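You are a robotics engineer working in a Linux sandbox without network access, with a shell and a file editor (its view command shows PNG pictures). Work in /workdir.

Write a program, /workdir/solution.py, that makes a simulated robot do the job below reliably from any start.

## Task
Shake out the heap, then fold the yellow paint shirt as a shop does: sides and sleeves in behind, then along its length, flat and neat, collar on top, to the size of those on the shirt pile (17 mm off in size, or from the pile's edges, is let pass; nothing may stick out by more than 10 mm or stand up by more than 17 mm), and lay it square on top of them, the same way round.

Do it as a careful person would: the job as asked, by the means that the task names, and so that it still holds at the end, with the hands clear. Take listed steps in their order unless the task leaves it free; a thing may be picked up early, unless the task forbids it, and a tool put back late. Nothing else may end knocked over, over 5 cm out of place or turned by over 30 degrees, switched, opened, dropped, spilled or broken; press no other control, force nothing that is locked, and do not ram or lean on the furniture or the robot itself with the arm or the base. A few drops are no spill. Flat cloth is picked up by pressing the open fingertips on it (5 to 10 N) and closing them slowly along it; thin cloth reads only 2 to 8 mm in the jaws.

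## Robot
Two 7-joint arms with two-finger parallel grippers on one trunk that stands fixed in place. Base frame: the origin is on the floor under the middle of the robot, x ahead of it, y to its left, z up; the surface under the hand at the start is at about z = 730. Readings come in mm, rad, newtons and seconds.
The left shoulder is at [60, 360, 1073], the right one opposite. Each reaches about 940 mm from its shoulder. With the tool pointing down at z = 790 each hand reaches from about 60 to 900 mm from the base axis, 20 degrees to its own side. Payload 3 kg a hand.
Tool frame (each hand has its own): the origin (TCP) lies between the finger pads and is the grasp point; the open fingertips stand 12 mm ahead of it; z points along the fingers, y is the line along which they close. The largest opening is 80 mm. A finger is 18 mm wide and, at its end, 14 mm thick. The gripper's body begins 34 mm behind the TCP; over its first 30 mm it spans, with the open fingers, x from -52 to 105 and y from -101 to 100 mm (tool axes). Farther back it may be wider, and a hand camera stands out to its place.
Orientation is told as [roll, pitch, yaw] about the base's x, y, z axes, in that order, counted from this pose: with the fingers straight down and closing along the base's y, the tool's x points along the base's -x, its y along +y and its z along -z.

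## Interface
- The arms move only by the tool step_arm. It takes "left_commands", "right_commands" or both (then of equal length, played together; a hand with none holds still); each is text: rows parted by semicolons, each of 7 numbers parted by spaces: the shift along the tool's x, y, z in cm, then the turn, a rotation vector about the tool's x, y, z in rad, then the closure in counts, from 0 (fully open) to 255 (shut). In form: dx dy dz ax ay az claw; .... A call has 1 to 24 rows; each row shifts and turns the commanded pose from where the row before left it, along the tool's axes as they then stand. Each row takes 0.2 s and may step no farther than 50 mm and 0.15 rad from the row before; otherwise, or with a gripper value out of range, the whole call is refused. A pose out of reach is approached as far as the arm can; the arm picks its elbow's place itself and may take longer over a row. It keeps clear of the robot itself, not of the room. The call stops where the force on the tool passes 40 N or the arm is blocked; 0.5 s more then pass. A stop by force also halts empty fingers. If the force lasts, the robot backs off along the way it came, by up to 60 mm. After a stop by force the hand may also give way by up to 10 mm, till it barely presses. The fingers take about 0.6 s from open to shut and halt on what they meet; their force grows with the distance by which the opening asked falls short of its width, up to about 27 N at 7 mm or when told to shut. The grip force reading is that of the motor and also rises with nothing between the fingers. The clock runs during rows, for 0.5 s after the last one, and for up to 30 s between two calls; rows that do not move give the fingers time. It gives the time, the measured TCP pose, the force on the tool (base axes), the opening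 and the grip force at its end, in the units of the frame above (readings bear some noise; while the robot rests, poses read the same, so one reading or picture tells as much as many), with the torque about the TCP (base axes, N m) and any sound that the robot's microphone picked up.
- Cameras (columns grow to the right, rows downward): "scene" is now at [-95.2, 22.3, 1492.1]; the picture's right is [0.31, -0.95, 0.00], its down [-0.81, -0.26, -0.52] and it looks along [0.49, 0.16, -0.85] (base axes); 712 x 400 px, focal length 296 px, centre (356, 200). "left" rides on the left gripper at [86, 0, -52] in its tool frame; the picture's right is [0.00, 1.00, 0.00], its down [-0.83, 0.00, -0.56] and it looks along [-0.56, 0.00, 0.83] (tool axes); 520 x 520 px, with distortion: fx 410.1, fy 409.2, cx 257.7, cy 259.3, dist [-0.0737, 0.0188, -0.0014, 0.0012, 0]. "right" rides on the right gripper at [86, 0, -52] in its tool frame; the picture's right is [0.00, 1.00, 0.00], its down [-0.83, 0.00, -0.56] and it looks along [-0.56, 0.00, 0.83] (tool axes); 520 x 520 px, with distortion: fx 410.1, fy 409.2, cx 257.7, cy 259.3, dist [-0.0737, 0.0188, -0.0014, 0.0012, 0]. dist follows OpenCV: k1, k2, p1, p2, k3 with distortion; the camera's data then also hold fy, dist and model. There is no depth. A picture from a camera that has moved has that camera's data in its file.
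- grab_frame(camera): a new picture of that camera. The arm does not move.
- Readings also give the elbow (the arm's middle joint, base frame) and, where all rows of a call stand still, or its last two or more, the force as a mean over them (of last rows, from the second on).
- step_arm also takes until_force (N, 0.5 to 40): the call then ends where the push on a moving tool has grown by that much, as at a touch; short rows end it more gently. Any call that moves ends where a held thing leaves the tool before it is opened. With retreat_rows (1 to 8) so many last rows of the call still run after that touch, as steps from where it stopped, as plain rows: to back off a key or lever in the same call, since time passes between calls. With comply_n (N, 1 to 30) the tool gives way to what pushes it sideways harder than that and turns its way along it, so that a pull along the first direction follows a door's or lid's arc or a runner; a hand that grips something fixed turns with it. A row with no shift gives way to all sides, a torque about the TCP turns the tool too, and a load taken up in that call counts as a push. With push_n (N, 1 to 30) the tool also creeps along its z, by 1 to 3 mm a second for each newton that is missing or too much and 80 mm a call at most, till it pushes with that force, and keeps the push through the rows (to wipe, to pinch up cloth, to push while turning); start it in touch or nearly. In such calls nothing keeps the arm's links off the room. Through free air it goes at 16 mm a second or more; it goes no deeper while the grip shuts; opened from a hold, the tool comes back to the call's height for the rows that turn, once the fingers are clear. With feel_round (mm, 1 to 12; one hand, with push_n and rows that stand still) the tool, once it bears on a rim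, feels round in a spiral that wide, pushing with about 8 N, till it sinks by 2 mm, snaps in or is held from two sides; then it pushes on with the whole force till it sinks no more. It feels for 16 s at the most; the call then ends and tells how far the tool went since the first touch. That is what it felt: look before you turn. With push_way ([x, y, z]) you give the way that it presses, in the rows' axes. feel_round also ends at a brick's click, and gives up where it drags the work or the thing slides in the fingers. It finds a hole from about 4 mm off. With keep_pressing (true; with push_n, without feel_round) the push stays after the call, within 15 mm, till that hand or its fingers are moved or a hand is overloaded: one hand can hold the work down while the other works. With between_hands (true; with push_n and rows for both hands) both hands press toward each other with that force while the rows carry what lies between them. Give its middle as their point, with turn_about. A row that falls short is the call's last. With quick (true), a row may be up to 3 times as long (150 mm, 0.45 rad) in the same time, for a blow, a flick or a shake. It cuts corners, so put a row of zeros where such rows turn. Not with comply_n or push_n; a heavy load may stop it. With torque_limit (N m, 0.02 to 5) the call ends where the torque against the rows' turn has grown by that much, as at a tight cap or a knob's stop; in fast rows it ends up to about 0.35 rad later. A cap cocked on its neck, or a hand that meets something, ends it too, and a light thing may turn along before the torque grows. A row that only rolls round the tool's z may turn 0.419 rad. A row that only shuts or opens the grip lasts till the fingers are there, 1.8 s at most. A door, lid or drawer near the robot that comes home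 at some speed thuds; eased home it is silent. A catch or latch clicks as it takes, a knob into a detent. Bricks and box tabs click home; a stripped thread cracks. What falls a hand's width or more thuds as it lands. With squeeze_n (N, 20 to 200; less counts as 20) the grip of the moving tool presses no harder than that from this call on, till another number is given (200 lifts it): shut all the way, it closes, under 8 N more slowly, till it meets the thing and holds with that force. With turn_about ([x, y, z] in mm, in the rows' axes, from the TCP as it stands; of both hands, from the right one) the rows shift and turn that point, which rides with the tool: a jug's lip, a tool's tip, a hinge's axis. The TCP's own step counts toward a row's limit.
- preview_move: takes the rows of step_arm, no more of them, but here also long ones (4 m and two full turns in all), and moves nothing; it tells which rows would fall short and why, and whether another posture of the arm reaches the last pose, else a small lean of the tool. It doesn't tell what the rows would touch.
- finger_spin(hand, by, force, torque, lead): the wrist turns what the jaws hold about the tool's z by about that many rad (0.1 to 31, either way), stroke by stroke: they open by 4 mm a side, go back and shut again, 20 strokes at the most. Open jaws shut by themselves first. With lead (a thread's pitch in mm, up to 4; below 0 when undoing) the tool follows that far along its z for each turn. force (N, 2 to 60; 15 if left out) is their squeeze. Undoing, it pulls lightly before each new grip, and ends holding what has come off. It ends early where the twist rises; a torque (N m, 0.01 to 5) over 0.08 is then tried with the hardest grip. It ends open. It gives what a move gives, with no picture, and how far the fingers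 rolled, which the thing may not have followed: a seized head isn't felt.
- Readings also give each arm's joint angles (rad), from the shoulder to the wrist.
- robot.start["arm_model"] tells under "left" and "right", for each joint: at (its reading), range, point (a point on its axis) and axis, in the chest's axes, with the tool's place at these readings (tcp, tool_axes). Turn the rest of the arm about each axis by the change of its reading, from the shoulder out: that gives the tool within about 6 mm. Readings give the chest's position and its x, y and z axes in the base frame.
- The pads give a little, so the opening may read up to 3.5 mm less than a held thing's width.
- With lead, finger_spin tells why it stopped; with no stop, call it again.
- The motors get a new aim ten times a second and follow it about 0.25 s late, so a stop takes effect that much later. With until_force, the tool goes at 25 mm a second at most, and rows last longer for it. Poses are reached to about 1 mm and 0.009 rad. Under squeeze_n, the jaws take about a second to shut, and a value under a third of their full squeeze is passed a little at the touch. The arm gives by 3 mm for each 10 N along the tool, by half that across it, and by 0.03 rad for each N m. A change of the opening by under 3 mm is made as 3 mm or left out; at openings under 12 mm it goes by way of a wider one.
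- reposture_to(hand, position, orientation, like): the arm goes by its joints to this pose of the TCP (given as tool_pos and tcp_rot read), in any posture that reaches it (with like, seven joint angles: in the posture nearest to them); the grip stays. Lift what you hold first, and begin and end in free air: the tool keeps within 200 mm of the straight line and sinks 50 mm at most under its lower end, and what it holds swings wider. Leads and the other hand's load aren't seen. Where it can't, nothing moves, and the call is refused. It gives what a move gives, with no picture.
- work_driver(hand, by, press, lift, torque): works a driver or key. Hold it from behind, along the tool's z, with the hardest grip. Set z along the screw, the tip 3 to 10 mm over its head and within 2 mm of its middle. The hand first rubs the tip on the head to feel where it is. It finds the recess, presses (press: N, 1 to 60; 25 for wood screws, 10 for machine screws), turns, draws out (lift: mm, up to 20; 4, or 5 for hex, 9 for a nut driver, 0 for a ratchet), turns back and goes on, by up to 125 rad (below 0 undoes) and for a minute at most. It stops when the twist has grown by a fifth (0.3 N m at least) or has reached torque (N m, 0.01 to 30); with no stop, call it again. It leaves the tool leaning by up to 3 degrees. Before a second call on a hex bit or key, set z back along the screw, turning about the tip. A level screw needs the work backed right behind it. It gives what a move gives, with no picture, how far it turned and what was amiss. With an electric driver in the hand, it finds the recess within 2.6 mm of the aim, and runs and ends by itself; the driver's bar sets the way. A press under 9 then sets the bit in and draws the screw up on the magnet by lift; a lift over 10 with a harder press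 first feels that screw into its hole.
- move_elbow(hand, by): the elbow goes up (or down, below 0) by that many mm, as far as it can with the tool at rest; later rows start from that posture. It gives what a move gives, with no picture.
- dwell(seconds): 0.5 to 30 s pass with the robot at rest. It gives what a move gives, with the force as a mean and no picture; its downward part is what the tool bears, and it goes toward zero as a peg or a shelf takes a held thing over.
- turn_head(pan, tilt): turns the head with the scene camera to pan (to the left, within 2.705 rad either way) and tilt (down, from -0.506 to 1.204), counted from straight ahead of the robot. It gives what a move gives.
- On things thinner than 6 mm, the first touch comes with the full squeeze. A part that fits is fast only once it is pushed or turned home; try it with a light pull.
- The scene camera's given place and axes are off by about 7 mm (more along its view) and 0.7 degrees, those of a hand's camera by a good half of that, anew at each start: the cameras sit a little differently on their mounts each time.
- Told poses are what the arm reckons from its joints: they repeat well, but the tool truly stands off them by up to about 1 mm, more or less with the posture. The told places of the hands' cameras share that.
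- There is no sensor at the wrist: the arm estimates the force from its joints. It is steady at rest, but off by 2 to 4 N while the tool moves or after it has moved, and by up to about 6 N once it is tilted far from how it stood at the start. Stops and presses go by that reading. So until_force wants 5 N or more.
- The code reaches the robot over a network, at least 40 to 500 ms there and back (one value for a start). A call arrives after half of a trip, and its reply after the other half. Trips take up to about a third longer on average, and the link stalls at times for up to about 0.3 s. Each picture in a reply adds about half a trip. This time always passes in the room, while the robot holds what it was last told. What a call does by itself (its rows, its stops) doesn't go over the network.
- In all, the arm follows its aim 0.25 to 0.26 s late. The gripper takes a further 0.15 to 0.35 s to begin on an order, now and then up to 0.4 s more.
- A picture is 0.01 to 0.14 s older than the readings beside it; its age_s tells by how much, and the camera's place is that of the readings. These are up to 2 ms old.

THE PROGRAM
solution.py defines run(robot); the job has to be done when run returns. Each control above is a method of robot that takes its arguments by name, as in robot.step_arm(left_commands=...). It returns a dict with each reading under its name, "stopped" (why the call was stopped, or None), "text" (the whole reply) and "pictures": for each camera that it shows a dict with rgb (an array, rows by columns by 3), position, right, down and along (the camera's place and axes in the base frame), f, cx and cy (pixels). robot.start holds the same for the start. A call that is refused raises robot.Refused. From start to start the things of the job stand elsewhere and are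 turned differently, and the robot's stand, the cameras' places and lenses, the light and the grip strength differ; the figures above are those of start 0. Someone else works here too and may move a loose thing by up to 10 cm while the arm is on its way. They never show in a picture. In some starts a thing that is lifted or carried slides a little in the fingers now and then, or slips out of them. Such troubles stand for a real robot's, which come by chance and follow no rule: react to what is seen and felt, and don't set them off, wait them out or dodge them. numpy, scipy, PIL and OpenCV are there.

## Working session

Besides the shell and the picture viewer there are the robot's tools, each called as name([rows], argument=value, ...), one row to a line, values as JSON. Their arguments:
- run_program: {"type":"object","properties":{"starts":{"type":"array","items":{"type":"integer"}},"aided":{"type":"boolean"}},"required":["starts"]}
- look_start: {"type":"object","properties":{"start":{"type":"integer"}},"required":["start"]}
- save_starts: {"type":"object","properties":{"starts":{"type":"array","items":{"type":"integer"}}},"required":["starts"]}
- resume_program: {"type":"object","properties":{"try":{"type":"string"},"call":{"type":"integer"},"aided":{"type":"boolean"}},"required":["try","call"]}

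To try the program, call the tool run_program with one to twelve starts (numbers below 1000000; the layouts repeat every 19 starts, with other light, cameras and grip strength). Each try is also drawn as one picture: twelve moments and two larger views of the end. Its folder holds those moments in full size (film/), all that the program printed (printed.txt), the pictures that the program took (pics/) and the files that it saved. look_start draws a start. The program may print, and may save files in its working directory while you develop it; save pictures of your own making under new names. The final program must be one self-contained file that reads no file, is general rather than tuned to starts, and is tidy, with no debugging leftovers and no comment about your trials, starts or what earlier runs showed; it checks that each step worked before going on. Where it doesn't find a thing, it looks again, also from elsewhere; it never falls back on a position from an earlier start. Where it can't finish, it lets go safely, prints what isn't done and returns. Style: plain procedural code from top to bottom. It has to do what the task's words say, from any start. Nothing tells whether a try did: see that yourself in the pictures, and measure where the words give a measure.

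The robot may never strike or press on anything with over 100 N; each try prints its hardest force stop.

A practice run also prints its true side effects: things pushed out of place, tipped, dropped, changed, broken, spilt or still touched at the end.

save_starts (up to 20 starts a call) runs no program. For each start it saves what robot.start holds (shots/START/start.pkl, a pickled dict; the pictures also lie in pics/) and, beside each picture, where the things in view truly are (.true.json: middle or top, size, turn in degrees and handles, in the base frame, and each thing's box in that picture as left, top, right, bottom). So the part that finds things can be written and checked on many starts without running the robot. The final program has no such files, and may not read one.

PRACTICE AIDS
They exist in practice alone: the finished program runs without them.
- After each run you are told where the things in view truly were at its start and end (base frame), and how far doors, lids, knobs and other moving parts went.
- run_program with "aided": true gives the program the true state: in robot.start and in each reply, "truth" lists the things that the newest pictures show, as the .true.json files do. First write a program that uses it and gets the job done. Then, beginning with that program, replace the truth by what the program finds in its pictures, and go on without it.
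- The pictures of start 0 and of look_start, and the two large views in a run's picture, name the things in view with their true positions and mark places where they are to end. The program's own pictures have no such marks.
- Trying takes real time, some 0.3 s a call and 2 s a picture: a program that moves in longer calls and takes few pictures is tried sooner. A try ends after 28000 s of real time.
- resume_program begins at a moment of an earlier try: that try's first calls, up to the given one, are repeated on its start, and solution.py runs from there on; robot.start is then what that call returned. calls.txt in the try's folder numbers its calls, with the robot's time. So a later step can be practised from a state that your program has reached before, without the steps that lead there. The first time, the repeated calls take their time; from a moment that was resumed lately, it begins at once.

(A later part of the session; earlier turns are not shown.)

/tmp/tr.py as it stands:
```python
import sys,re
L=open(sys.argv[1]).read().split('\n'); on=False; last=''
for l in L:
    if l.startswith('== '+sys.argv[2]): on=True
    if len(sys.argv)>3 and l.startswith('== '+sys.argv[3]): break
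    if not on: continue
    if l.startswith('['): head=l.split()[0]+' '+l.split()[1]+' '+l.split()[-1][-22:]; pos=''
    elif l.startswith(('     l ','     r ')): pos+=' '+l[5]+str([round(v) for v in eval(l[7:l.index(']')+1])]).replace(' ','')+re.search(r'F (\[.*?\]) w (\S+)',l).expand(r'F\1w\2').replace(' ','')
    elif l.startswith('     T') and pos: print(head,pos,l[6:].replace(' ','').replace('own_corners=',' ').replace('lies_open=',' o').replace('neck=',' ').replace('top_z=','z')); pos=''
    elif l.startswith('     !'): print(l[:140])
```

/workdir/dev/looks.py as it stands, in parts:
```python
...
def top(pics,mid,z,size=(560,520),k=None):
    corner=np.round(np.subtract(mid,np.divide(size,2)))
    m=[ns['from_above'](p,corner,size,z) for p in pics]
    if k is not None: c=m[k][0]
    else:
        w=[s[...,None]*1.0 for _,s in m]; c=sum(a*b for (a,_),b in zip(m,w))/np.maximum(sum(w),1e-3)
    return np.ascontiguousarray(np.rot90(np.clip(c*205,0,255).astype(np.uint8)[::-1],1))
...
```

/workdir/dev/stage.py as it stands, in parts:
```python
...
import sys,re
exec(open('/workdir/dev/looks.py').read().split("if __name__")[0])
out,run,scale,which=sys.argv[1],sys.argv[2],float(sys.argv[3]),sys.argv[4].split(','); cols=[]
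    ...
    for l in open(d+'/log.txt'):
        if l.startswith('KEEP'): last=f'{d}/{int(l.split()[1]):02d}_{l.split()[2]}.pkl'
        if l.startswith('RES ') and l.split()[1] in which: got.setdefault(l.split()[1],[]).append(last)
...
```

run_program(starts=[0,6,11,13,1,7,8,18,3,5,15,16], aided=true)

```text
start 0: the program ran to its end; ended at 391 s after 226 calls; force stops 0; side effects: none; picture: runs/028_start0/film.png
truly, at the start (base frame, mm): yellow paint shirt middle [385.0, 59.0, 762.0], its own corners (two of the hem, then the upper outer ends) [[464.0, 63.0, 731.0], [392.0, 54.0, 731.0], [336.0, 157.0, 731.0], [440.0, -18.0, 731.0]], the middle of its top edge [301.0, 81.0, 735.0], 20% lying open; laundry tray middle [623.0, 414.0, 755.0], turned -12.0 degrees; folded purple paint shirt middle [666.0, -536.0, 761.0], turned -82.0 degrees
truly, at the end (base frame, mm): yellow paint shirt middle [659.0, -522.0, 783.0], its own corners (two of the hem, then the upper outer ends) [[738.0, -449.0, 776.0], [757.0, -554.0, 778.0], [687.0, -477.0, 779.0], [683.0, -540.0, 788.0]], the middle of its top edge [776.0, -514.0, 773.0], 29% lying open; folded purple paint shirt middle [669.0, -524.0, 761.0], turned -83.0 degrees; folded teal paint shirt middle [670.0, -526.0, 740.0], turned -85.0 degrees; laundry tray middle [623.0, 414.0, 755.0], turned -12.0 degrees

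start 6: the program ran to its end; ended at 388 s after 213 calls; force stops 0; side effects: none; picture: runs/028_start6/film.png
truly, at the start (base frame, mm): yellow paint shirt middle [441.0, 27.0, 762.0], its own corners (two of the hem, then the upper outer ends) [[362.0, 23.0, 731.0], [434.0, 32.0, 731.0], [490.0, -71.0, 731.0], [386.0, 104.0, 731.0]], the middle of its top edge [525.0, 5.0, 735.0], 20% lying open; laundry tray middle [669.0, 366.0, 755.0], turned 13.0 degrees
truly, at the end (base frame, mm): yellow paint shirt middle [718.0, -501.0, 783.0], its own corners (two of the hem, then the upper outer ends) [[795.0, -424.0, 773.0], [809.0, -531.0, 776.0], [723.0, -464.0, 782.0], [792.0, -529.0, 787.0]], the middle of its top edge [842.0, -502.0, 773.0], 30% lying open; folded purple paint shirt middle [728.0, -494.0, 761.0], turned -81.0 degrees; folded teal paint shirt middle [730.0, -496.0, 740.0], turned -83.0 degrees; laundry tray middle [669.0, 366.0, 755.0], turned 13.0 degrees

start 11: the program ran to its end; ended at 337 s after 207 calls; force stops 0; side effects: none; picture: runs/028_start11/film.png
truly, at the start (base frame, mm): yellow paint shirt middle [391.0, 127.0, 762.0], its own corners (two of the hem, then the upper outer ends) [[312.0, 123.0, 731.0], [384.0, 132.0, 731.0], [440.0, 29.0, 731.0], [336.0, 204.0, 731.0]], the middle of its top edge [475.0, 105.0, 735.0], 20% lying open; laundry tray middle [662.0, 495.0, 755.0], turned -5.0 degrees
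truly, at the end (base frame, mm): yellow paint shirt middle [621.0, -418.0, 783.0], its own corners (two of the hem, then the upper outer ends) [[692.0, -341.0, 773.0], [721.0, -438.0, 776.0], [627.0, -374.0, 789.0], [669.0, -452.0, 792.0]], the middle of its top edge [737.0, -394.0, 773.0], 29% lying open; folded purple paint shirt middle [632.0, -414.0, 761.0], turned -73.0 degrees; folded teal paint shirt middle [633.0, -418.0, 740.0], turned -75.0 degrees

start 13: the program ran to its end; ended at 347 s after 204 calls; force stops 1, the hardest at 40 N; side effects: none; picture: runs/028_start13/film.png
truly, at the start (base frame, mm): yellow paint shirt middle [491.0, 27.0, 762.0], its own corners (two of the hem, then the upper outer ends) [[412.0, 23.0, 731.0], [484.0, 32.0, 731.0], [540.0, -71.0, 731.0], [436.0, 104.0, 731.0]], the middle of its top edge [575.0, 5.0, 735.0], 20% lying open; laundry tray middle [749.0, 381.0, 755.0], turned -5.0 degrees
truly, at the end (base frame, mm): yellow paint shirt middle [654.0, -498.0, 783.0], its own corners (two of the hem, then the upper outer ends) [[750.0, -469.0, 777.0], [740.0, -541.0, 776.0], [701.0, -457.0, 781.0], [673.0, -558.0, 787.0]], the middle of its top edge [770.0, -536.0, 773.0], 28% lying open; folded purple paint shirt middle [668.0, -492.0, 761.0], turned -102.0 degrees; folded teal paint shirt middle [664.0, -502.0, 740.0], turned -104.0 degrees

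start 1: the program ran to its end; ended at 399 s after 229 calls; force stops 1, the hardest at 40 N; side effects: none; picture: runs/028_start1/film.png
truly, at the start (base frame, mm): yellow paint shirt middle [441.0, 77.0, 762.0], its own corners (two of the hem, then the upper outer ends) [[362.0, 73.0, 731.0], [434.0, 82.0, 731.0], [490.0, -21.0, 731.0], [386.0, 154.0, 731.0]], the middle of its top edge [525.0, 55.0, 735.0], 20% lying open; laundry tray middle [647.0, 418.0, 755.0], turned -15.0 degrees
truly, at the end (base frame, mm): yellow paint shirt middle [647.0, -433.0, 784.0], its own corners (two of the hem, then the upper outer ends) [[696.0, -354.0, 776.0], [743.0, -420.0, 778.0], [683.0, -387.0, 779.0], [688.0, -445.0, 794.0]], the middle of its top edge [751.0, -377.0, 771.0], 29% lying open; folded purple paint shirt middle [650.0, -433.0, 761.0], turned -59.0 degrees; folded teal paint shirt middle [651.0, -443.0, 740.0], turned -61.0 degrees; laundry tray middle [647.0, 418.0, 755.0], turned -15.0 degrees

start 7: the program ran to its end; ended at 385 s after 223 calls; force stops 0; side effects: none; picture: runs/028_start7/film.png
truly, at the start (base frame, mm): yellow paint shirt middle [391.0, 27.0, 762.0], its own corners (two of the hem, then the upper outer ends) [[312.0, 23.0, 731.0], [384.0, 32.0, 731.0], [440.0, -71.0, 731.0], [336.0, 104.0, 731.0]], the middle of its top edge [475.0, 5.0, 735.0], 20% lying open; laundry tray middle [565.0, 417.0, 755.0], turned 1.0 degrees; folded purple paint shirt middle [691.0, -539.0, 761.0], turned -105.0 degrees
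truly, at the end (base frame, mm): yellow paint shirt middle [676.0, -539.0, 783.0], its own corners (two of the hem, then the upper outer ends) [[776.0, -537.0, 776.0], [756.0, -609.0, 775.0], [712.0, -488.0, 783.0], [694.0, -592.0, 786.0]], the middle of its top edge [790.0, -572.0, 772.0], 27% lying open; folded purple paint shirt middle [686.0, -527.0, 761.0], turned -104.0 degrees; folded teal paint shirt middle [682.0, -537.0, 740.0], turned -106.0 degrees; laundry tray middle [565.0, 417.0, 755.0], turned 1.0 degrees

start 8: the program ran to its end; ended at 389 s after 218 calls; force stops 1, the hardest at 40 N; side effects: none; picture: runs/028_start8/film.png
truly, at the start (base frame, mm): yellow paint shirt middle [491.0, 77.0, 762.0], its own corners (two of the hem, then the upper outer ends) [[412.0, 73.0, 731.0], [484.0, 82.0, 731.0], [540.0, -21.0, 731.0], [436.0, 154.0, 731.0]], the middle of its top edge [575.0, 55.0, 735.0], 20% lying open; folded purple paint shirt middle [820.0, -499.0, 761.0], turned -79.0 degrees; folded teal paint shirt middle [822.0, -501.0, 740.0], turned -81.0 degrees
truly, at the end (base frame, mm): yellow paint shirt middle [814.0, -496.0, 784.0], its own corners (two of the hem, then the upper outer ends) [[892.0, -437.0, 775.0], [897.0, -520.0, 778.0], [856.0, -428.0, 786.0], [870.0, -551.0, 800.0]], the middle of its top edge [936.0, -486.0, 772.0], 26% lying open; folded purple paint shirt middle [818.0, -490.0, 761.0], turned -80.0 degrees; folded teal paint shirt middle [820.0, -489.0, 740.0], turned -81.0 degrees

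start 18: the program ran to its end; ended at 373 s after 210 calls; force stops 0; side effects: none; picture: runs/028_start18/film.png
truly, at the start (base frame, mm): yellow paint shirt middle [441.0, 127.0, 762.0], its own corners (two of the hem, then the upper outer ends) [[362.0, 123.0, 731.0], [434.0, 132.0, 731.0], [490.0, 29.0, 731.0], [386.0, 204.0, 731.0]], the middle of its top edge [525.0, 105.0, 735.0], 20% lying open; laundry tray middle [721.0, 492.0, 755.0], turned 4.0 degrees
truly, at the end (base frame, mm): yellow paint shirt middle [592.0, -475.0, 783.0], its own corners (two of the hem, then the upper outer ends) [[688.0, -421.0, 775.0], [648.0, -517.0, 773.0], [648.0, -448.0, 777.0], [613.0, -542.0, 788.0]], the middle of its top edge [714.0, -517.0, 769.0], 30% lying open; folded purple paint shirt middle [602.0, -469.0, 761.0], turned -100.0 degrees; folded teal paint shirt middle [600.0, -480.0, 740.0], turned -102.0 degrees

start 3: the program ran to its end; ended at 374 s after 216 calls; force stops 0; side effects: none; picture: runs/028_start3/film.png
truly, at the start (base frame, mm): yellow paint shirt middle [485.0, 9.0, 762.0], its own corners (two of the hem, then the upper outer ends) [[564.0, 13.0, 731.0], [492.0, 4.0, 731.0], [436.0, 107.0, 731.0], [540.0, -68.0, 731.0]], the middle of its top edge [401.0, 31.0, 735.0], 20% lying open; laundry tray middle [727.0, 397.0, 755.0], turned 5.0 degrees; folded purple paint shirt middle [726.0, -529.0, 761.0], turned -56.0 degrees; folded teal paint shirt middle [728.0, -540.0, 740.0], turned -59.0 degrees
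truly, at the end (base frame, mm): yellow paint shirt middle [717.0, -522.0, 783.0], its own corners (two of the hem, then the upper outer ends) [[772.0, -444.0, 778.0], [804.0, -495.0, 783.0], [727.0, -463.0, 784.0], [780.0, -551.0, 787.0]], the middle of its top edge [818.0, -461.0, 773.0], 28% lying open; folded purple paint shirt middle [724.0, -520.0, 761.0], turned -56.0 degrees; folded teal paint shirt middle [724.0, -529.0, 740.0], turned -57.0 degrees

start 5: the program ran to its end; ended at 359 s after 205 calls; force stops 0; side effects: none; picture: runs/028_start5/film.png
truly, at the start (base frame, mm): yellow paint shirt middle [391.0, 127.0, 762.0], its own corners (two of the hem, then the upper outer ends) [[312.0, 123.0, 731.0], [384.0, 132.0, 731.0], [440.0, 29.0, 731.0], [336.0, 204.0, 731.0]], the middle of its top edge [475.0, 105.0, 735.0], 20% lying open; laundry tray middle [637.0, 504.0, 755.0], turned 1.0 degrees
truly, at the end (base frame, mm): yellow paint shirt middle [531.0, -447.0, 783.0], its own corners (two of the hem, then the upper outer ends) [[610.0, -429.0, 780.0], [623.0, -485.0, 775.0], [586.0, -440.0, 776.0], [545.0, -485.0, 787.0]], the middle of its top edge [648.0, -467.0, 773.0], 27% lying open; folded purple paint shirt middle [542.0, -439.0, 761.0], turned -96.0 degrees; folded teal paint shirt middle [540.0, -450.0, 740.0], turned -98.0 degrees

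start 15: the program ran to its end; ended at 504 s after 250 calls; force stops 5, the hardest at 40 N; side effects: none; picture: runs/028_start15/film.png
truly, at the start (base frame, mm): yellow paint shirt middle [541.0, 27.0, 762.0], its own corners (two of the hem, then the upper outer ends) [[462.0, 22.0, 731.0], [534.0, 31.0, 731.0], [590.0, -71.0, 731.0], [486.0, 104.0, 731.0]], the middle of its top edge [625.0, 5.0, 735.0], 20% lying open
truly, at the end (base frame, mm): yellow paint shirt middle [796.0, -529.0, 783.0], its own corners (two of the hem, then the upper outer ends) [[883.0, -489.0, 774.0], [876.0, -562.0, 775.0], [837.0, -505.0, 777.0], [831.0, -588.0, 787.0]], the middle of its top edge [917.0, -568.0, 773.0], 29% lying open; folded purple paint shirt middle [807.0, -529.0, 761.0], turned -101.0 degrees; folded teal paint shirt middle [804.0, -539.0, 740.0], turned -103.0 degrees
Not done: the shirt does not lie square on the pile

start 16: the program ran to its end; ended at 806 s after 385 calls; force stops 1, the hardest at 40 N; side effects: none; picture: runs/028_start16/film.png
truly, at the start (base frame, mm): yellow paint shirt middle [485.0, 9.0, 762.0], its own corners (two of the hem, then the upper outer ends) [[564.0, 13.0, 731.0], [492.0, 4.0, 731.0], [436.0, 107.0, 731.0], [540.0, -68.0, 731.0]], the middle of its top edge [401.0, 31.0, 735.0], 20% lying open; laundry tray middle [687.0, 400.0, 755.0], turned -8.0 degrees
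truly, at the end (base frame, mm): yellow paint shirt middle [597.0, -105.0, 743.0], its own corners (two of the hem, then the upper outer ends) [[818.0, -41.0, 743.0], [689.0, 30.0, 742.0], [412.0, -195.0, 740.0], [497.0, -17.0, 731.0]], the middle of its top edge [456.0, -193.0, 731.0], 33% lying open
Not done: a move was out of reach
```

```bash
cd /workdir; python dev/flaps.py 028 0 6 11 13 1 7 8 18 3 5 15 16; python dev/final.py /tmp/a.png 028 lay 0 6 11 13 1 7 8 18 3 5 15 ; python dev/final.py /tmp/c.png 028 end 0 6 11 13 1 7 8 18 3 5 15; for s in 13 1 8 15 16; do echo "-- $s"; grep -B3 "passed its limit" runs/028_start$s/log.txt | grep "^\[" | cut -c1-100; grep SETBACK runs/028_start$s/log.txt | cut -c1-150 | head -12; done
```

```text
0 10 26 83/-79 86/-84 85/-85 86/-84 hem 16,-10 | 86/-86 88/-86 hem 24,-17 u 105,101 | 91/-81 103/-86 102/-92 hem 65,-39 u 75,78
6 10 26 86/-78 85/-87 86/-85 85/-85 hem 12,-11 | 88/-89 89/-87 hem 11,-18 u 93,90 | 88/-86 104/-93 103/-98 hem 68,-39 u 73,74
11 10 26 82/-82 87/-85 88/-86 81/-85 hem 9,-11 | 90/-89 87/-86 hem 19,-17 u 92,98 | 88/-87 96/-94 96/-95 hem 52,-43 u 76,75
13 10 26 83/-78 83/-88 87/-85 86/-84 hem 17,2 | 85/-89 87/-85 hem 31,-39 u 94,76 | 81/-87 89/-89 89/-95 hem 50,-23 u 75,83
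1 9 36 86/-61 86/-71 86/-71 87/-88 hem 16,11 | 88/-74 90/-92 hem 18,5 u 96,94 | 88/-72 93/-79 98/-102 hem 43,-35 u 78,84
7 9 36 84/-73 84/-84 84/-81 77/-80 hem 17,-8 | 83/-85 81/-84 hem 17,-11 u 105,101 | 81/-84 86/-91 90/-93 hem 30,-46 u 88,90
8 9 36 76/-70 77/-79 78/-78 75/-77 hem 11,8 | 79/-80 80/-81 hem 21,-46 u 93,71 | 73/-81 79/-81 84/-92 hem 40,-43 u 82,72
18 9 36 82/-74 87/-85 86/-85 82/-83 hem 21,-14 | 90/-84 88/-85 hem 40,-27 u 93,69 | 87/-82 95/-92 97/-104 hem 64,-34 u 72,57
3 8 46 82/-65 86/-82 85/-84 86/-86 hem 13,1 | 87/-81 87/-87 hem 16,-27 u 102,81 | 84/-78 90/-86 90/-89 hem 33,-24 u 75,83
5 8 46 75/-69 84/-84 84/-83 80/-81 hem 9,6 | 86/-84 81/-84 hem 5,-31 u 93,72 | 77/-86 79/-93 81/-97 hem 17,-35 u 65,81
15 8 46 76/-72 80/-84 81/-83 80/-84 hem 0,-4 | 83/-84 84/-86 hem 11,-6 u 82,81 | 84/-79 98/-86 97/-90 hem 57,-17 u 66,73
16 incomplete
0  over c/f/l/r [-3.  4. 14. -2.] box 230x200 -2deg w [168. 189. 193.] top 805.0 teal [ 2. -4.]
6  over c/f/l/r [ 7.  5. 13.  5.] box 238x204 -4deg w [172. 197. 193.] top 806.0 teal [ 0. -5.]
11  over c/f/l/r [-4.  3.  8.  1.] box 227x198 -1deg w [174. 189. 186.] top 809.0 teal [ 1. -5.]
13  over c/f/l/r [ 1. -2.  0.  2.] box 228x190 -1deg w [168. 178. 178.] top 802.0 teal [ 1. -3.]
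1  over c/f/l/r [ 4. -5.  3.  9.] box 229x201 -1deg w [160. 172. 197.] top 808.0 teal [ 2. -4.]
7  over c/f/l/r [ 2. -5. -4.  1.] box 226x185 0deg w [165. 176. 184.] top 805.0 teal [ 0. -5.]
8  over c/f/l/r [  3.  -4. -10.   4.] box 227x180 -4deg w [154. 160. 180.] top 815.0 teal [ 1. -0.]
18  over c/f/l/r [11. -0.  7.  9.] box 235x200 -8deg w [169. 187. 178.] top 806.0 teal [ 2. -3.]
3  over c/f/l/r [-1.  0. -3. -4.] box 226x182 1deg w [162. 176. 176.] top 805.0 teal [ 1. -4.]
5  over c/f/l/r [ -2.   1. -13.   3.] box 227x179 0deg w [164. 172. 177.] top 807.0 teal [ 1. -6.]
15  over c/f/l/r [ 9.  4.  6. -3.] box 241x190 -3deg w [163. 184. 171.] top 806.0 teal [ 0. -2.]
0  over c/f/l/r [-2.  3.  8. -0.] box 229x196 -1deg w [169. 191. 194.] top 800.0 teal [ 1. -2.]
6  over c/f/l/r [ 8.  6.  4. 12.] box 238x203 -4deg w [179. 199. 192.] top 800.0 teal [ 2. -2.]
11  over c/f/l/r [0. 3. 4. 4.] box 232x197 -1deg w [176. 191. 183.] top 804.0 teal [-0. -4.]
13  over c/f/l/r [ 0.  2. -7. 10.] box 229x190 -3deg w [170. 184. 178.] top 799.0 teal [ -2. -11.]
1  over c/f/l/r [ 5. -4.  2.  7.] box 231x199 -0deg w [158. 176. 197.] top 804.0 teal [-4. -9.]
7  over c/f/l/r [  2.  -4. -20.  14.] box 225x184 -2deg w [165. 178. 178.] top 798.0 teal [ -1. -11.]
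8  over c/f/l/r [  3.  -2. -11.   3.] box 229x178 -3deg w [155. 167. 173.] top 808.0 teal [2. 1.]
18  over c/f/l/r [13.  4.  1. 11.] box 235x199 -7deg w [170. 192. 171.] top 801.0 teal [ -0. -11.]
3  over c/f/l/r [-0. -0. -1. -5.] box 226x184 2deg w [162. 178. 177.] top 800.0 teal [-5. -7.]
5  over c/f/l/r [ -1.   2. -16.   6.] box 229x180 0deg w [165. 174. 179.] top 800.0 teal [ -1. -11.]
15  over c/f/l/r [11.  5.  2. -1.] box 244x188 -3deg w [164. 185. 174.] top 803.0 teal [ -1. -10.]
-- 13
[196] t=336.4 real=1445 step_arm  return_pile>push_pile>attempt
-- 1
[221] t=388.9 real=1736 step_arm  return_pile>push_pile>attempt
-- 8
[195] t=345.8 real=1428 step_arm  return_pile>push_pile>attempt
-- 15
[199] t=390.6 real=1423 step_arm  return_pile>push_pile>attempt
[200] t=391.9 real=1424 step_arm  return_pile>push_pile>attempt
[201] t=393.9 real=1436 step_arm  return_pile>push_pile>attempt
[212] t=421.7 real=1468 step_arm  insist>return_pile>push_pile
[227] t=453.2 real=1499 step_arm  return_pile>push_pile>attempt
SETBACK push_pile stopped in row 2 (left hand): the force on the tool passed its limit at 40 N (the readings are from after the stop); the commanded p
SETBACK return_pile stopped in row 2 (left hand): the force on the tool passed its limit at 40 N (the readings are from after the stop); the commanded
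-- 16
[333] t=712.8 real=3262 step_arm  turn_round>slide>attempt
SETBACK fold_length the fingers hold no cloth
SETBACK spread_out the shirt does not lie flat
SETBACK spread_out a move was out of reach
SETBACK spread_out a move was out of reach
SETBACK spread_out a move was out of reach
SETBACK spread_out a move was out of reach
```

View /tmp/a.png

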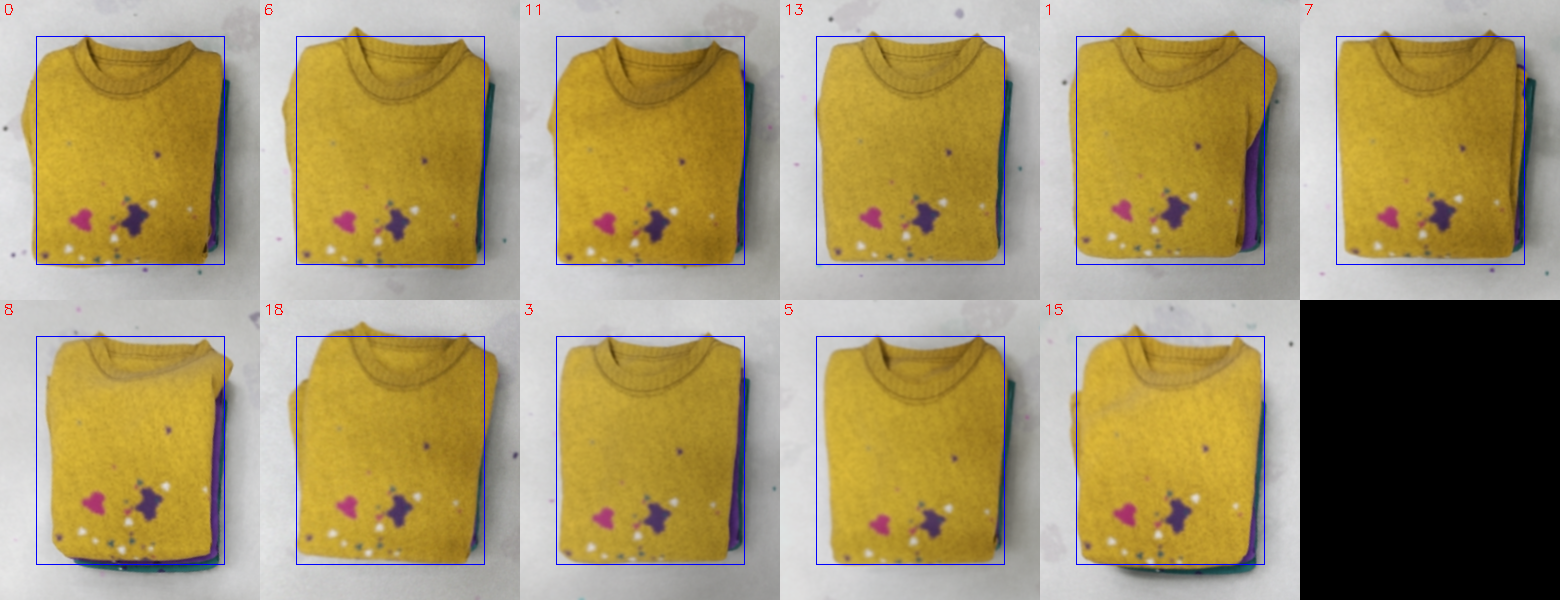

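View /tmp/c.png

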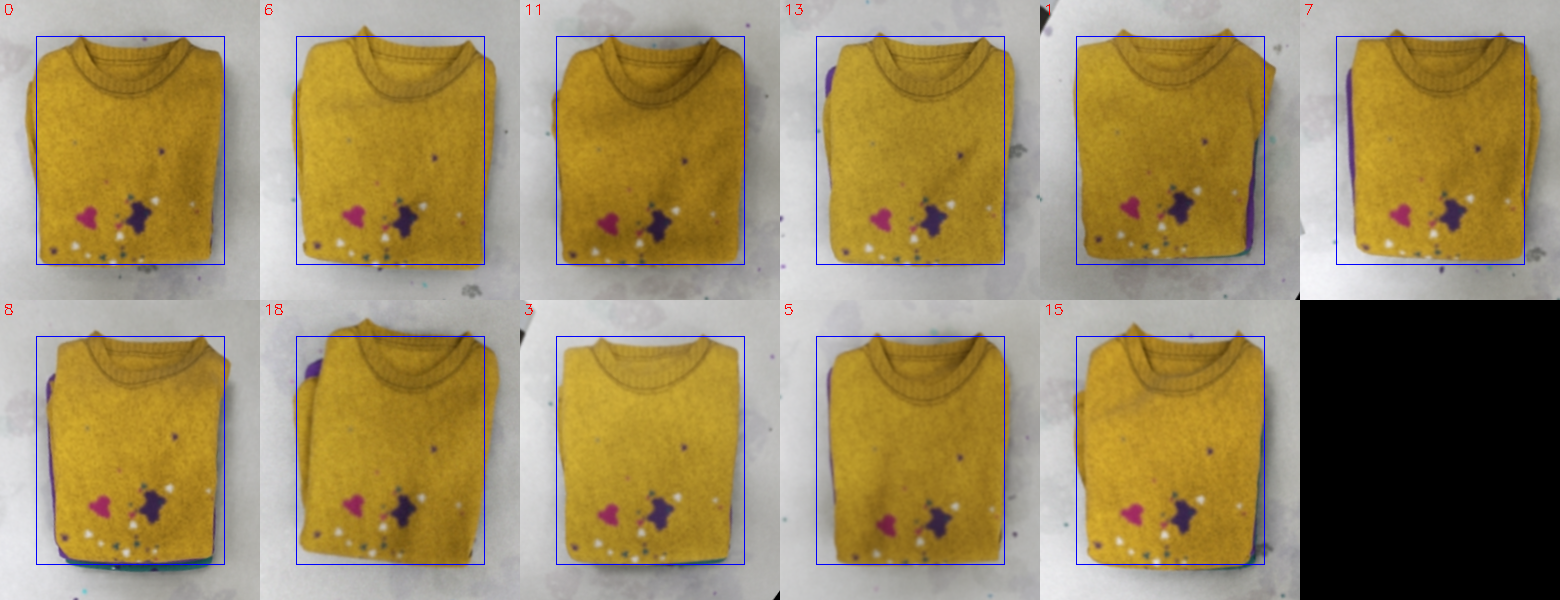

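```bash
cd /workdir && python /tmp/tr.py runs/028_start16/log.txt fold_length spread_out | head -12 | cut -c1-250; for s in 13 1 8 15 7; do echo "-- $s"; awk '/^== return_pile/{n++} n>=2' runs/028_start$s/log.txt | grep -E -A2 "push_pile|RES plan" | grep -E "^     [lr] |passed|RES plan" | grep -v "aim.* 8[0-9][0-9]\.[0-9 ]*\] F" | sed -E 's/ +/ /g; s/ q .*//; s/np.float64//g; s/\(the readings.*//' | cut -c1-130 | head -16; done; python dev/stage.py /tmp/b.png 028 0.75 fold_sides,fold_length 0 6 1 8 18 3 16
```

```text
-- 13
RES plan_route [((-97.11216351904234), (0.006999999999999998)), ((-161.45738299698567), (-0.006999999999999998))]
 r [524.7, -139.6, 771.4] aim [ 526.7 -140.1 770.9] F [2.5, -1.1, 2.5] w 79.6
 r [525.2, -145.3, 745.9] aim [ 527.3 -146.1 745.9] F [-0.2, 0.7, 1.4] w 79.6
 r [513.9, -304.2, 745.7] aim [ 516.4 -304.8 745.9] F [1.3, 1.2, 1.5] w 79.6
 r [503.9, -294.4, 745.6] aim [ 506.4 -294.9 745.9] F [0.8, 1.1, 1.2] w 79.6
 r [566.9, -230.7, 745.6] aim [ 569.7 -231.4 745.9] F [0.5, 0.1, 1.4] w 79.6
 r [679.3, -299.6, 745.3] aim [ 709.3 -335.5 745.9] F [0.8, 0.4, 0.9] w 79.6
 ! stopped in row 20 (right hand): the force on the tool passed its limit at 40 N 
 r [739.9, -410.4, 745.4] aim [ 739.7 -411.2 745.9] F [2.3, -0.1, 2.4] w 79.6
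 r [744.6, -397.3, 745.6] aim [ 744.4 -398. 745.9] F [0.4, 0.0, 0.8] w 79.6
-- 1
RES plan_route [((-70.5213161404917), (-4.275610127163402e-06)), ((-141.9909337788998), (0.003503296142329911))]
 r [599.3, -105.6, 771.5] aim [ 598.7 -105.6 770.9] F [0.2, 0.5, 2.0] w 80.0
 r [600.2, -111.0, 746.2] aim [ 599.1 -111.6 745.9] F [-1.2, 0.2, 1.7] w 80.0
 r [606.3, -195.9, 745.4] aim [ 604.8 -195.9 745.9] F [-1.9, 2.4, 1.3] w 80.0
 r [604.4, -182.3, 745.7] aim [ 603.9 -182. 745.9] F [-0.4, 0.3, 0.3] w 80.0
 r [583.0, -184.1, 745.5] aim [ 581.5 -183.5 745.9] F [0.7, 0.6, -1.9] w 80.0
 r [571.0, -295.5, 745.0] aim [ 571.4 -315.6 745.9] F [-0.9, 0.8, -0.3] w 80.0
 ! stopped in row 22 (right hand): the force on the tool passed its limit at 40 N 
 r [577.8, -359.4, 745.9] aim [ 578. -358.4 745.9] F [-2.2, 2.3, 0.9] w 80.0
 r [570.6, -347.8, 745.7] aim [ 570.5 -346.6 745.9] F [-0.8, -0.3, 1.0] w 80.0
-- 8
 l [688.0, 69.5, 912.5] aim [687.7 69.2 912.2] F [2.0, 2.4, -2.1] w 80.1
 l [720.1, 37.2, 771.4] aim [719. 37.4 770.9] F [3.2, 0.9, 1.2] w 80.1
 l [720.9, 31.8, 746.6] aim [720.5 31.6 745.9] F [2.0, 1.0, -1.4] w 80.1
 l [737.1, -33.8, 745.1] aim [ 754.2 -101. 745.9] F [2.3, 0.9, -2.1] w 80.1
 ! stopped in row 12 (left hand): the force on the tool passed its limit at 40 N 
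 l [754.1, -100.3, 745.2] aim [ 754.2 -101. 745.9] F [0.9, 2.8, -0.8] w 80.1
 l [750.7, -86.6, 745.3] aim [750.8 -87.4 745.9] F [1.4, -0.1, -2.4] w 80.1
RES plan_route [((-229.79377535517276), (-0.0006430514438469861)), ((-72.02140773619844), (0.0025971438838068954))]
 r [738.5, -74.8, 773.8] aim [738.9 -76.6 771.4] F [1.1, -0.8, -0.7] w 80.1
 r [739.5, -80.2, 748.4] aim [739.9 -82.5 746.4] F [-0.2, -0.5, 1.1] w 80.1
 r [773.1, -247.0, 746.9] aim [ 773.1 -248.9 745.9] F [0.0, 2.1, 1.1] w 80.1
 r [782.3, -317.1, 745.4] aim [ 781.9 -319.2 745.9] F [-0.6, 1.2, 0.7] w 80.1
 r [781.7, -302.6, 745.7] aim [ 781.5 -305.2 745.9] F [-1.2, 0.7, 0.3] w 80.1
 r [791.7, -303.2, 745.8] aim [ 790.7 -304.9 745.9] F [-0.2, 0.8, -0.2] w 80.1
 r [780.4, -394.0, 746.1] aim [ 779.7 -395.9 745.9] F [0.4, -0.2, 1.0] w 80.1
 r [777.4, -379.4, 746.3] aim [ 776.7 -382.2 745.9] F [0.1, -0.4, -0.2] w 80.1
-- 15
 l [684.5, 80.1, 911.8] aim [684.2 80.5 912.3] F [-0.4, 1.0, -0.4] w 79.9
 l [715.0, 50.6, 772.0] aim [714.9 50.6 770.9] F [0.1, -0.7, 0.9] w 79.9
 l [716.2, 43.9, 746.9] aim [716.4 44.8 745.9] F [-0.4, 0.0, -0.5] w 79.9
 l [716.2, 43.7, 746.2] aim [ 753.8 -102.4 745.9] F [0.7, -0.4, 0.7] w 79.9
 ! stopped in row 2 (left hand): the force on the tool passed its limit at 40 N 
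 l [717.0, 38.9, 746.4] aim [ 753.8 -102.4 745.9] F [-0.5, 0.9, 0.9] w 79.9
 ! stopped in row 3 (left hand): the force on the tool passed its limit at 40 N 
 l [724.7, 13.0, 746.1] aim [ 753.8 -102.4 745.9] F [-0.2, 0.0, 1.1] w 79.9
 ! stopped in row 7 (left hand): the force on the tool passed its limit at 40 N 
 l [720.5, 31.9, 746.4] aim [719.8 31.5 745.9] F [0.4, 0.7, 0.6] w 79.9
 l [688.2, 75.2, 911.0] aim [688.2 74.4 912.3] F [-0.1, 0.1, 0.4] w 79.9
 l [719.8, 44.4, 770.2] aim [719.7 43.4 770.9] F [1.4, 0.5, 0.4] w 79.9
 l [720.8, 39.3, 746.1] aim [720.9 37.6 745.9] F [-0.3, 1.2, 1.1] w 79.9
 ! stopped in row 2 (left hand): the force on the tool passed its limit at 40 N 
SETBACK push_pile stopped in row 2 (left hand): the force on the tool passed its limit at 40 N 
SETBACK return_pile stopped in row 2 (left hand): the force on the tool passed its limit at 40 N 
-- 7
RES plan_route [((-139.10216621002766), (0.0031627810045929254)), ((-167.34278236562596), (-0.004994805118522301))]
 r [574.8, -124.6, 769.9] aim [ 574.2 -124.2 770.9] F [-2.2, -0.6, -1.2] w 79.5
 r [575.7, -130.5, 745.8] aim [ 575.1 -130.1 745.9] F [-2.0, -3.3, 0.5] w 79.5
 r [585.4, -300.0, 745.7] aim [ 585.1 -298.4 745.9] F [-2.4, -1.7, 5.2] w 79.5
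 r [579.6, -290.8, 745.8] aim [ 577.3 -286.8 745.9] F [0.2, -5.4, 7.1] w 79.5
 r [621.6, -258.2, 745.6] aim [ 620.6 -257.7 745.9] F [1.5, -2.7, 1.8] w 79.5
 r [721.3, -362.8, 745.7] aim [ 720. -361.7 745.9] F [-1.9, 0.5, 3.8] w 79.9
 r [750.9, -440.6, 745.7] aim [ 749.8 -439.5 745.9] F [-0.5, 0.5, -0.2] w 79.5
 r [753.7, -429.7, 745.8] aim [ 753.2 -425.9 745.9] F [-2.9, -6.0, 2.3] w 79.5
```

View /tmp/b.png

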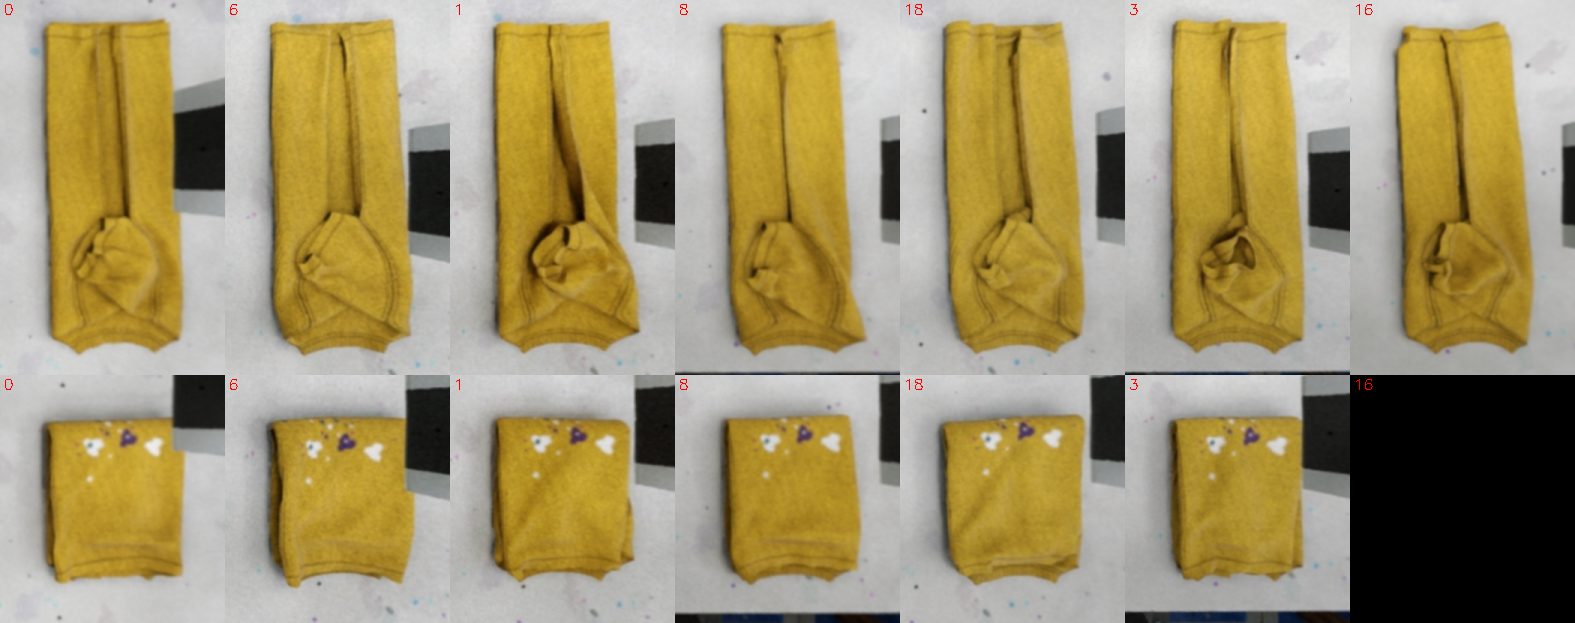

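```bash
cd /workdir && awk '/^== fold_length/{n=1} n&&c++<32' runs/028_start16/log.txt | grep -v "^     T" | sed -E 's/ +/ /g; s/ q .*//' | cut -c1-140 | head -20; ls runs/028_start16/*.pkl | wc -l; sed -n '/__main__/,$p' dev/looks.py; python dev/looks.py /tmp/d.png 028 0.3 8 16
```

```text
== fold_length 117
[118] t=255.1 real=1001 step_arm fold_shirt>fold_length>pinch
 l [763.4, 30.6, 854.6] aim [764.8 30.5 854.2] F [-0.3, 1.0, -1.1] w 38.1
 r [760.3, -102.2, 852.1] aim [ 760.7 -101.8 853.5] F [-0.3, 0.1, 0.4] w 38.1
[119] t=255.1 real=1003 grab_frame left pinch>check_unmoved>picture_from
[120] t=255.1 real=1005 grab_frame right pinch>check_unmoved>picture_from
[121] t=258.7 real=1013 step_arm fold_length>pinch>attempt
 l [764.3, 30.4, 749.3] aim [764.8 30.5 746.9] F [-0.1, -0.1, 2.7] w 38.1
 r [759.9, -101.8, 745.7] aim [ 760.7 -101.8 746.2] F [-0.1, -0.5, 0.4] w 38.1
[122] t=259.9 real=1020 step_arm fold_shirt>fold_length>pinch
 l [764.2, 30.5, 749.2] aim [764.8 30.5 746.9] F [0.0, -0.1, 2.8] w 38.1
 r [760.1, -101.6, 745.2] aim [ 760.7 -101.8 742.4] F [-1.4, -0.8, 5.1] w 38.1
[123] t=261.4 real=1031 step_arm pinch>attempt>set_opening
 l [764.1, 30.6, 748.8] aim [764.8 30.5 746.9] F [-0.7, -0.2, 3.1] w 0.0
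 r [760.2, -101.4, 745.4] aim [ 760.7 -101.8 742.4] F [-1.5, -0.7, 5.8] w 2.8
SETBACK fold_length the fingers hold no cloth
== withdraw 123
[124] t=263.8 real=1047 step_arm withdraw>attempt>set_opening
 l [764.9, 30.6, 748.3] aim [764.8 30.5 746.9] F [0.9, -0.6, 2.2] w 40.0
 r [760.2, -101.6, 745.4] aim [ 760.7 -101.8 742.4] F [0.9, -0.5, 0.4] w 40.0
25
if __name__=='__main__':
    out,run,scale,first=sys.argv[1],sys.argv[2],float(sys.argv[3]),int(sys.argv[4]); rows=[]
    for s in sys.argv[5:]:
        row=[]
        fs=sorted(glob.glob(f'/workdir/runs/{run}_start{s}/[0-9]*.pkl'))
        for f in fs[first:]:
            d=pickle.load(open(f,'rb'))
            if 'look' in f:
                c=ns['map_cloth'](d[0],d[2],d[3]); im=top(d[0],c.middle if c else d[2],733,k=0)
            else: im=top(d[0],d[2],775,k=0)
            im=cv2.resize(im,None,fx=scale,fy=scale,interpolation=cv2.INTER_AREA)
            cv2.putText(im,f'{s}:{f[-11:-4]}',(3,14),0,0.5,(0,0,255),1); row.append(im)
        if row: rows.append(np.hstack(row))
    W=max(r.shape[1] for r in rows)
    Image.fromarray(np.vstack([np.pad(r,((0,0),(0,W-r.shape[1]),(0,0))) for r in rows])).save(out)
```

```bash
cd /workdir && python dev/looks.py /tmp/d.png 028 0.42 9 16 && python -c "
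from PIL import Image; import numpy as np
a=np.array(Image.open('/tmp/d.png')); n=16; w=a.shape[1]//n; print(a.shape)
Image.fromarray(np.vstack([a[:,:w*8],a[:,w*8:w*16]])).save('/tmp/d.png')"; grep -E "^== (shake|turn_round|withdraw)|^KEEP|SETBACK" runs/028_start16/log.txt | tail -42 | cut -c1-30 | tr '\n' ';'
```

```text
(235, 3488, 3)
KEEP 10 look;SETBACK fold_length the finger;== withdraw 123;KEEP 11 look;== shake_and_lay 139;KEEP 12 look;== shake_and_lay 158;KEEP 13 look;== shake_and_lay 177;KEEP 14 look;== shake_and_lay 196;KEEP 15 look;== shake_and_lay 215;KEEP 16 look;== shake_and_lay 235;KEEP 17 look;== shake_and_lay 254;SETBACK spread_out the shirt d;== withdraw 261;KEEP 18 look;== shake_and_lay 277;KEEP 19 look;== shake_and_lay 296;KEEP 20 look;== shake_and_lay 315;KEEP 21 look;== turn_round 327;KEEP 22 look;SETBACK spread_out a move was ;== withdraw 342;== withdraw 346;KEEP 23 look;SETBACK spread_out a move was ;== withdraw 355;KEEP 24 look;SETBACK spread_out a move was ;== withdraw 364;KEEP 25 look;SETBACK spread_out a move was ;== withdraw 373;== withdraw 377;== withdraw 381;
```

View /tmp/d.png

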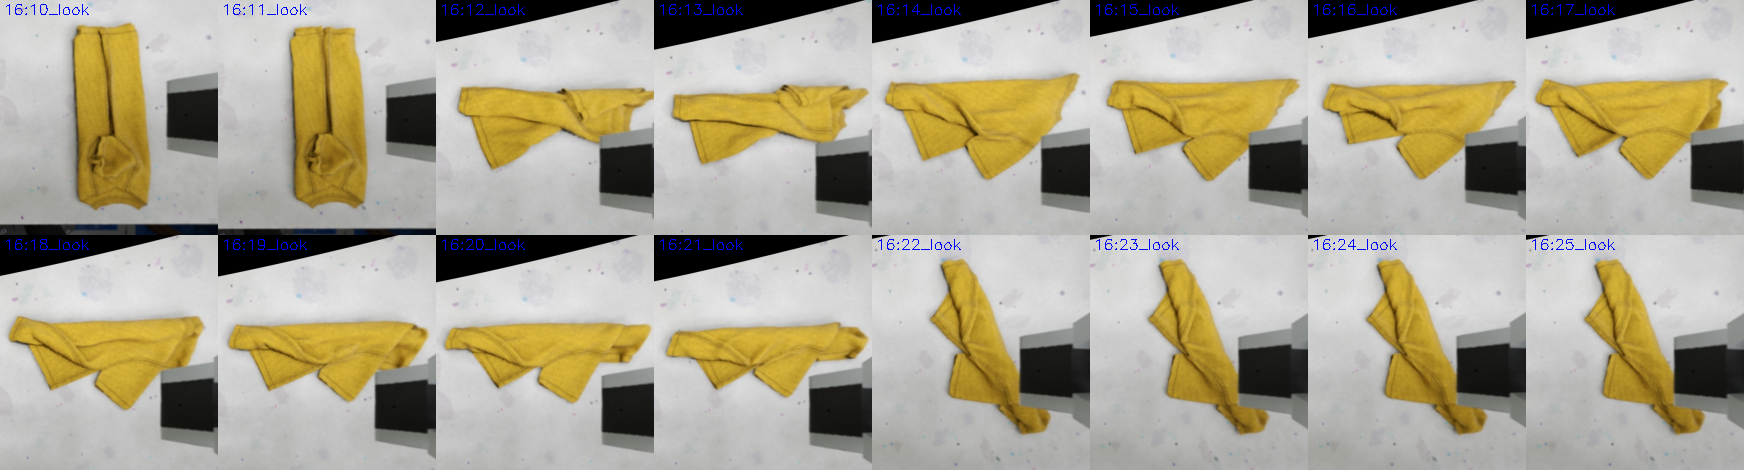

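```bash
cd /workdir && cat > dev/sides.py <<'EOF'
import sys
run=sys.argv[1]
for s in sys.argv[2:]:
    L=open(f'/workdir/runs/{run}_start{s}/log.txt').read().split('\n')
    I=[k for k,l in enumerate(L) if l.startswith('RES fold_side ')]; J=[k for k,l in enumerate(L) if l.startswith('== fold_side ')]
    if len(I)<2: continue
    R=lambda a,b:[round(float(l.split()[2])) for l in L[a:b] if l.startswith('RES reach_across')]
    def widths(a,b): return [L[k+1].split(' w ')[1].split()[0]+'/'+L[k+2].split(' w ')[1].split()[0] for k in range(a,b) if L[k].startswith('[') and 'pinch>attempt>set_opening' in L[k]]
    print(s,'left',R(J[0],I[0])[-2:],widths(J[0],I[0]),'folded',R(I[0],J[1])[:3],'right',R(J[1],I[1])[-2:],widths(J[1],I[1]),R(J[1],I[1])[:11])
EOF
python dev/sides.py 028 0 6 11 13 1 7 8 18 3 5 15 16; python dev/stage.py /tmp/b.png 028 0.55 fold_side,fold_sides 1 8 0 3 13 >/dev/null; python - <<'EOF'
exec(open('/workdir/dev/looks.py').read().split("if __name__")[0])
cols=[]
for s in (1,8,0,3,13):
    d=f'/workdir/runs/028_start{s}'; ks=[]
    for l in open(d+'/log.txt'):
        if l.startswith('KEEP'): last=f'{d}/{int(l.split()[1]):02d}_{l.split()[2]}.pkl'
        if l.startswith('== fold_side ') or l.startswith('RES fold_sides'): ks.append(last)
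    col=[]
    for k in ks[1:3]:
        D=pickle.load(open(k,'rb')); im=top(D[0],np.array([550,-100.]),D[3],(480,400),k=1); im=cv2.resize(im,None,fx=.8,fy=.8,interpolation=cv2.INTER_AREA); cv2.putText(im,str(s),(3,14),0,0.5,(255,0,0),1); col.append(im)
    cols.append(np.vstack(col))
Image.fromarray(np.hstack(cols)).save('/tmp/b.png')
EOF
```

```text
0 left [160, 225] ['2.8/2.9'] folded [95, 96, 148] right [148, 231] ['2.4/2.7'] [213, 216, 222, 226, 229, 231, 230, 225, 223, 217, 211]
6 left [159, 243] ['2.9/3.1'] folded [91, 98, 139] right [139, 237] ['2.2/2.4'] [223, 226, 229, 233, 237, 237, 235, 233, 229, 223, 216]
11 left [157, 246] ['2.9/2.7'] folded [92, 99, 147] right [147, 234] ['2.3/2.1'] [220, 224, 228, 231, 234, 234, 231, 228, 224, 219, 213]
13 left [161, 248] ['2.2/3.1'] folded [102, 99, 148] right [148, 235] ['2.1/2.2'] [220, 223, 226, 229, 232, 235, 235, 234, 231, 228, 219]
1 left [162, 234] ['2.2/2.8'] folded [96, 97, 146] right [146, 234] ['2.2/2.2'] [222, 226, 229, 232, 234, 234, 231, 229, 224, 218, 212]
7 left [163, 241] ['2.3/6.6'] folded [92, 98, 149] right [149, 238] ['2.6/2.0'] [224, 227, 231, 234, 237, 238, 238, 234, 232, 223, 218]
8 left [160, 248] ['2.6/3.1'] folded [97, 97, 148] right [148, 233] ['2.3/2.9'] [215, 218, 220, 224, 228, 230, 233, 233, 229, 228, 223]
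18 left [160, 246] ['2.2/2.9'] folded [93, 98, 137] right [137, 229] ['2.5/2.2'] [209, 212, 216, 220, 225, 228, 229, 229, 225, 223, 218]
3 left [164, 251] ['2.1/2.3'] folded [96, 101, 141] right [141, 229] ['2.7/2.9'] [211, 214, 217, 220, 223, 225, 228, 229, 229, 226, 223]
5 left [162, 235] ['2.3/2.7'] folded [93, 102, 144] right [144, 240] ['2.1/2.5'] [222, 225, 228, 232, 235, 238, 240, 240, 236, 234, 227]
15 left [158, 248] ['2.6/2.2'] folded [89, 98, 142] right [142, 234] ['2.2/2.2'] [219, 222, 225, 229, 232, 234, 234, 230, 229, 224, 219]
16 left [158, 243] ['2.2/2.8'] folded [95, 97, 143] right [143, 237] ['2.8/2.2'] [230, 233, 236, 237, 236, 233, 230, 223, 216, 209, 200]
```

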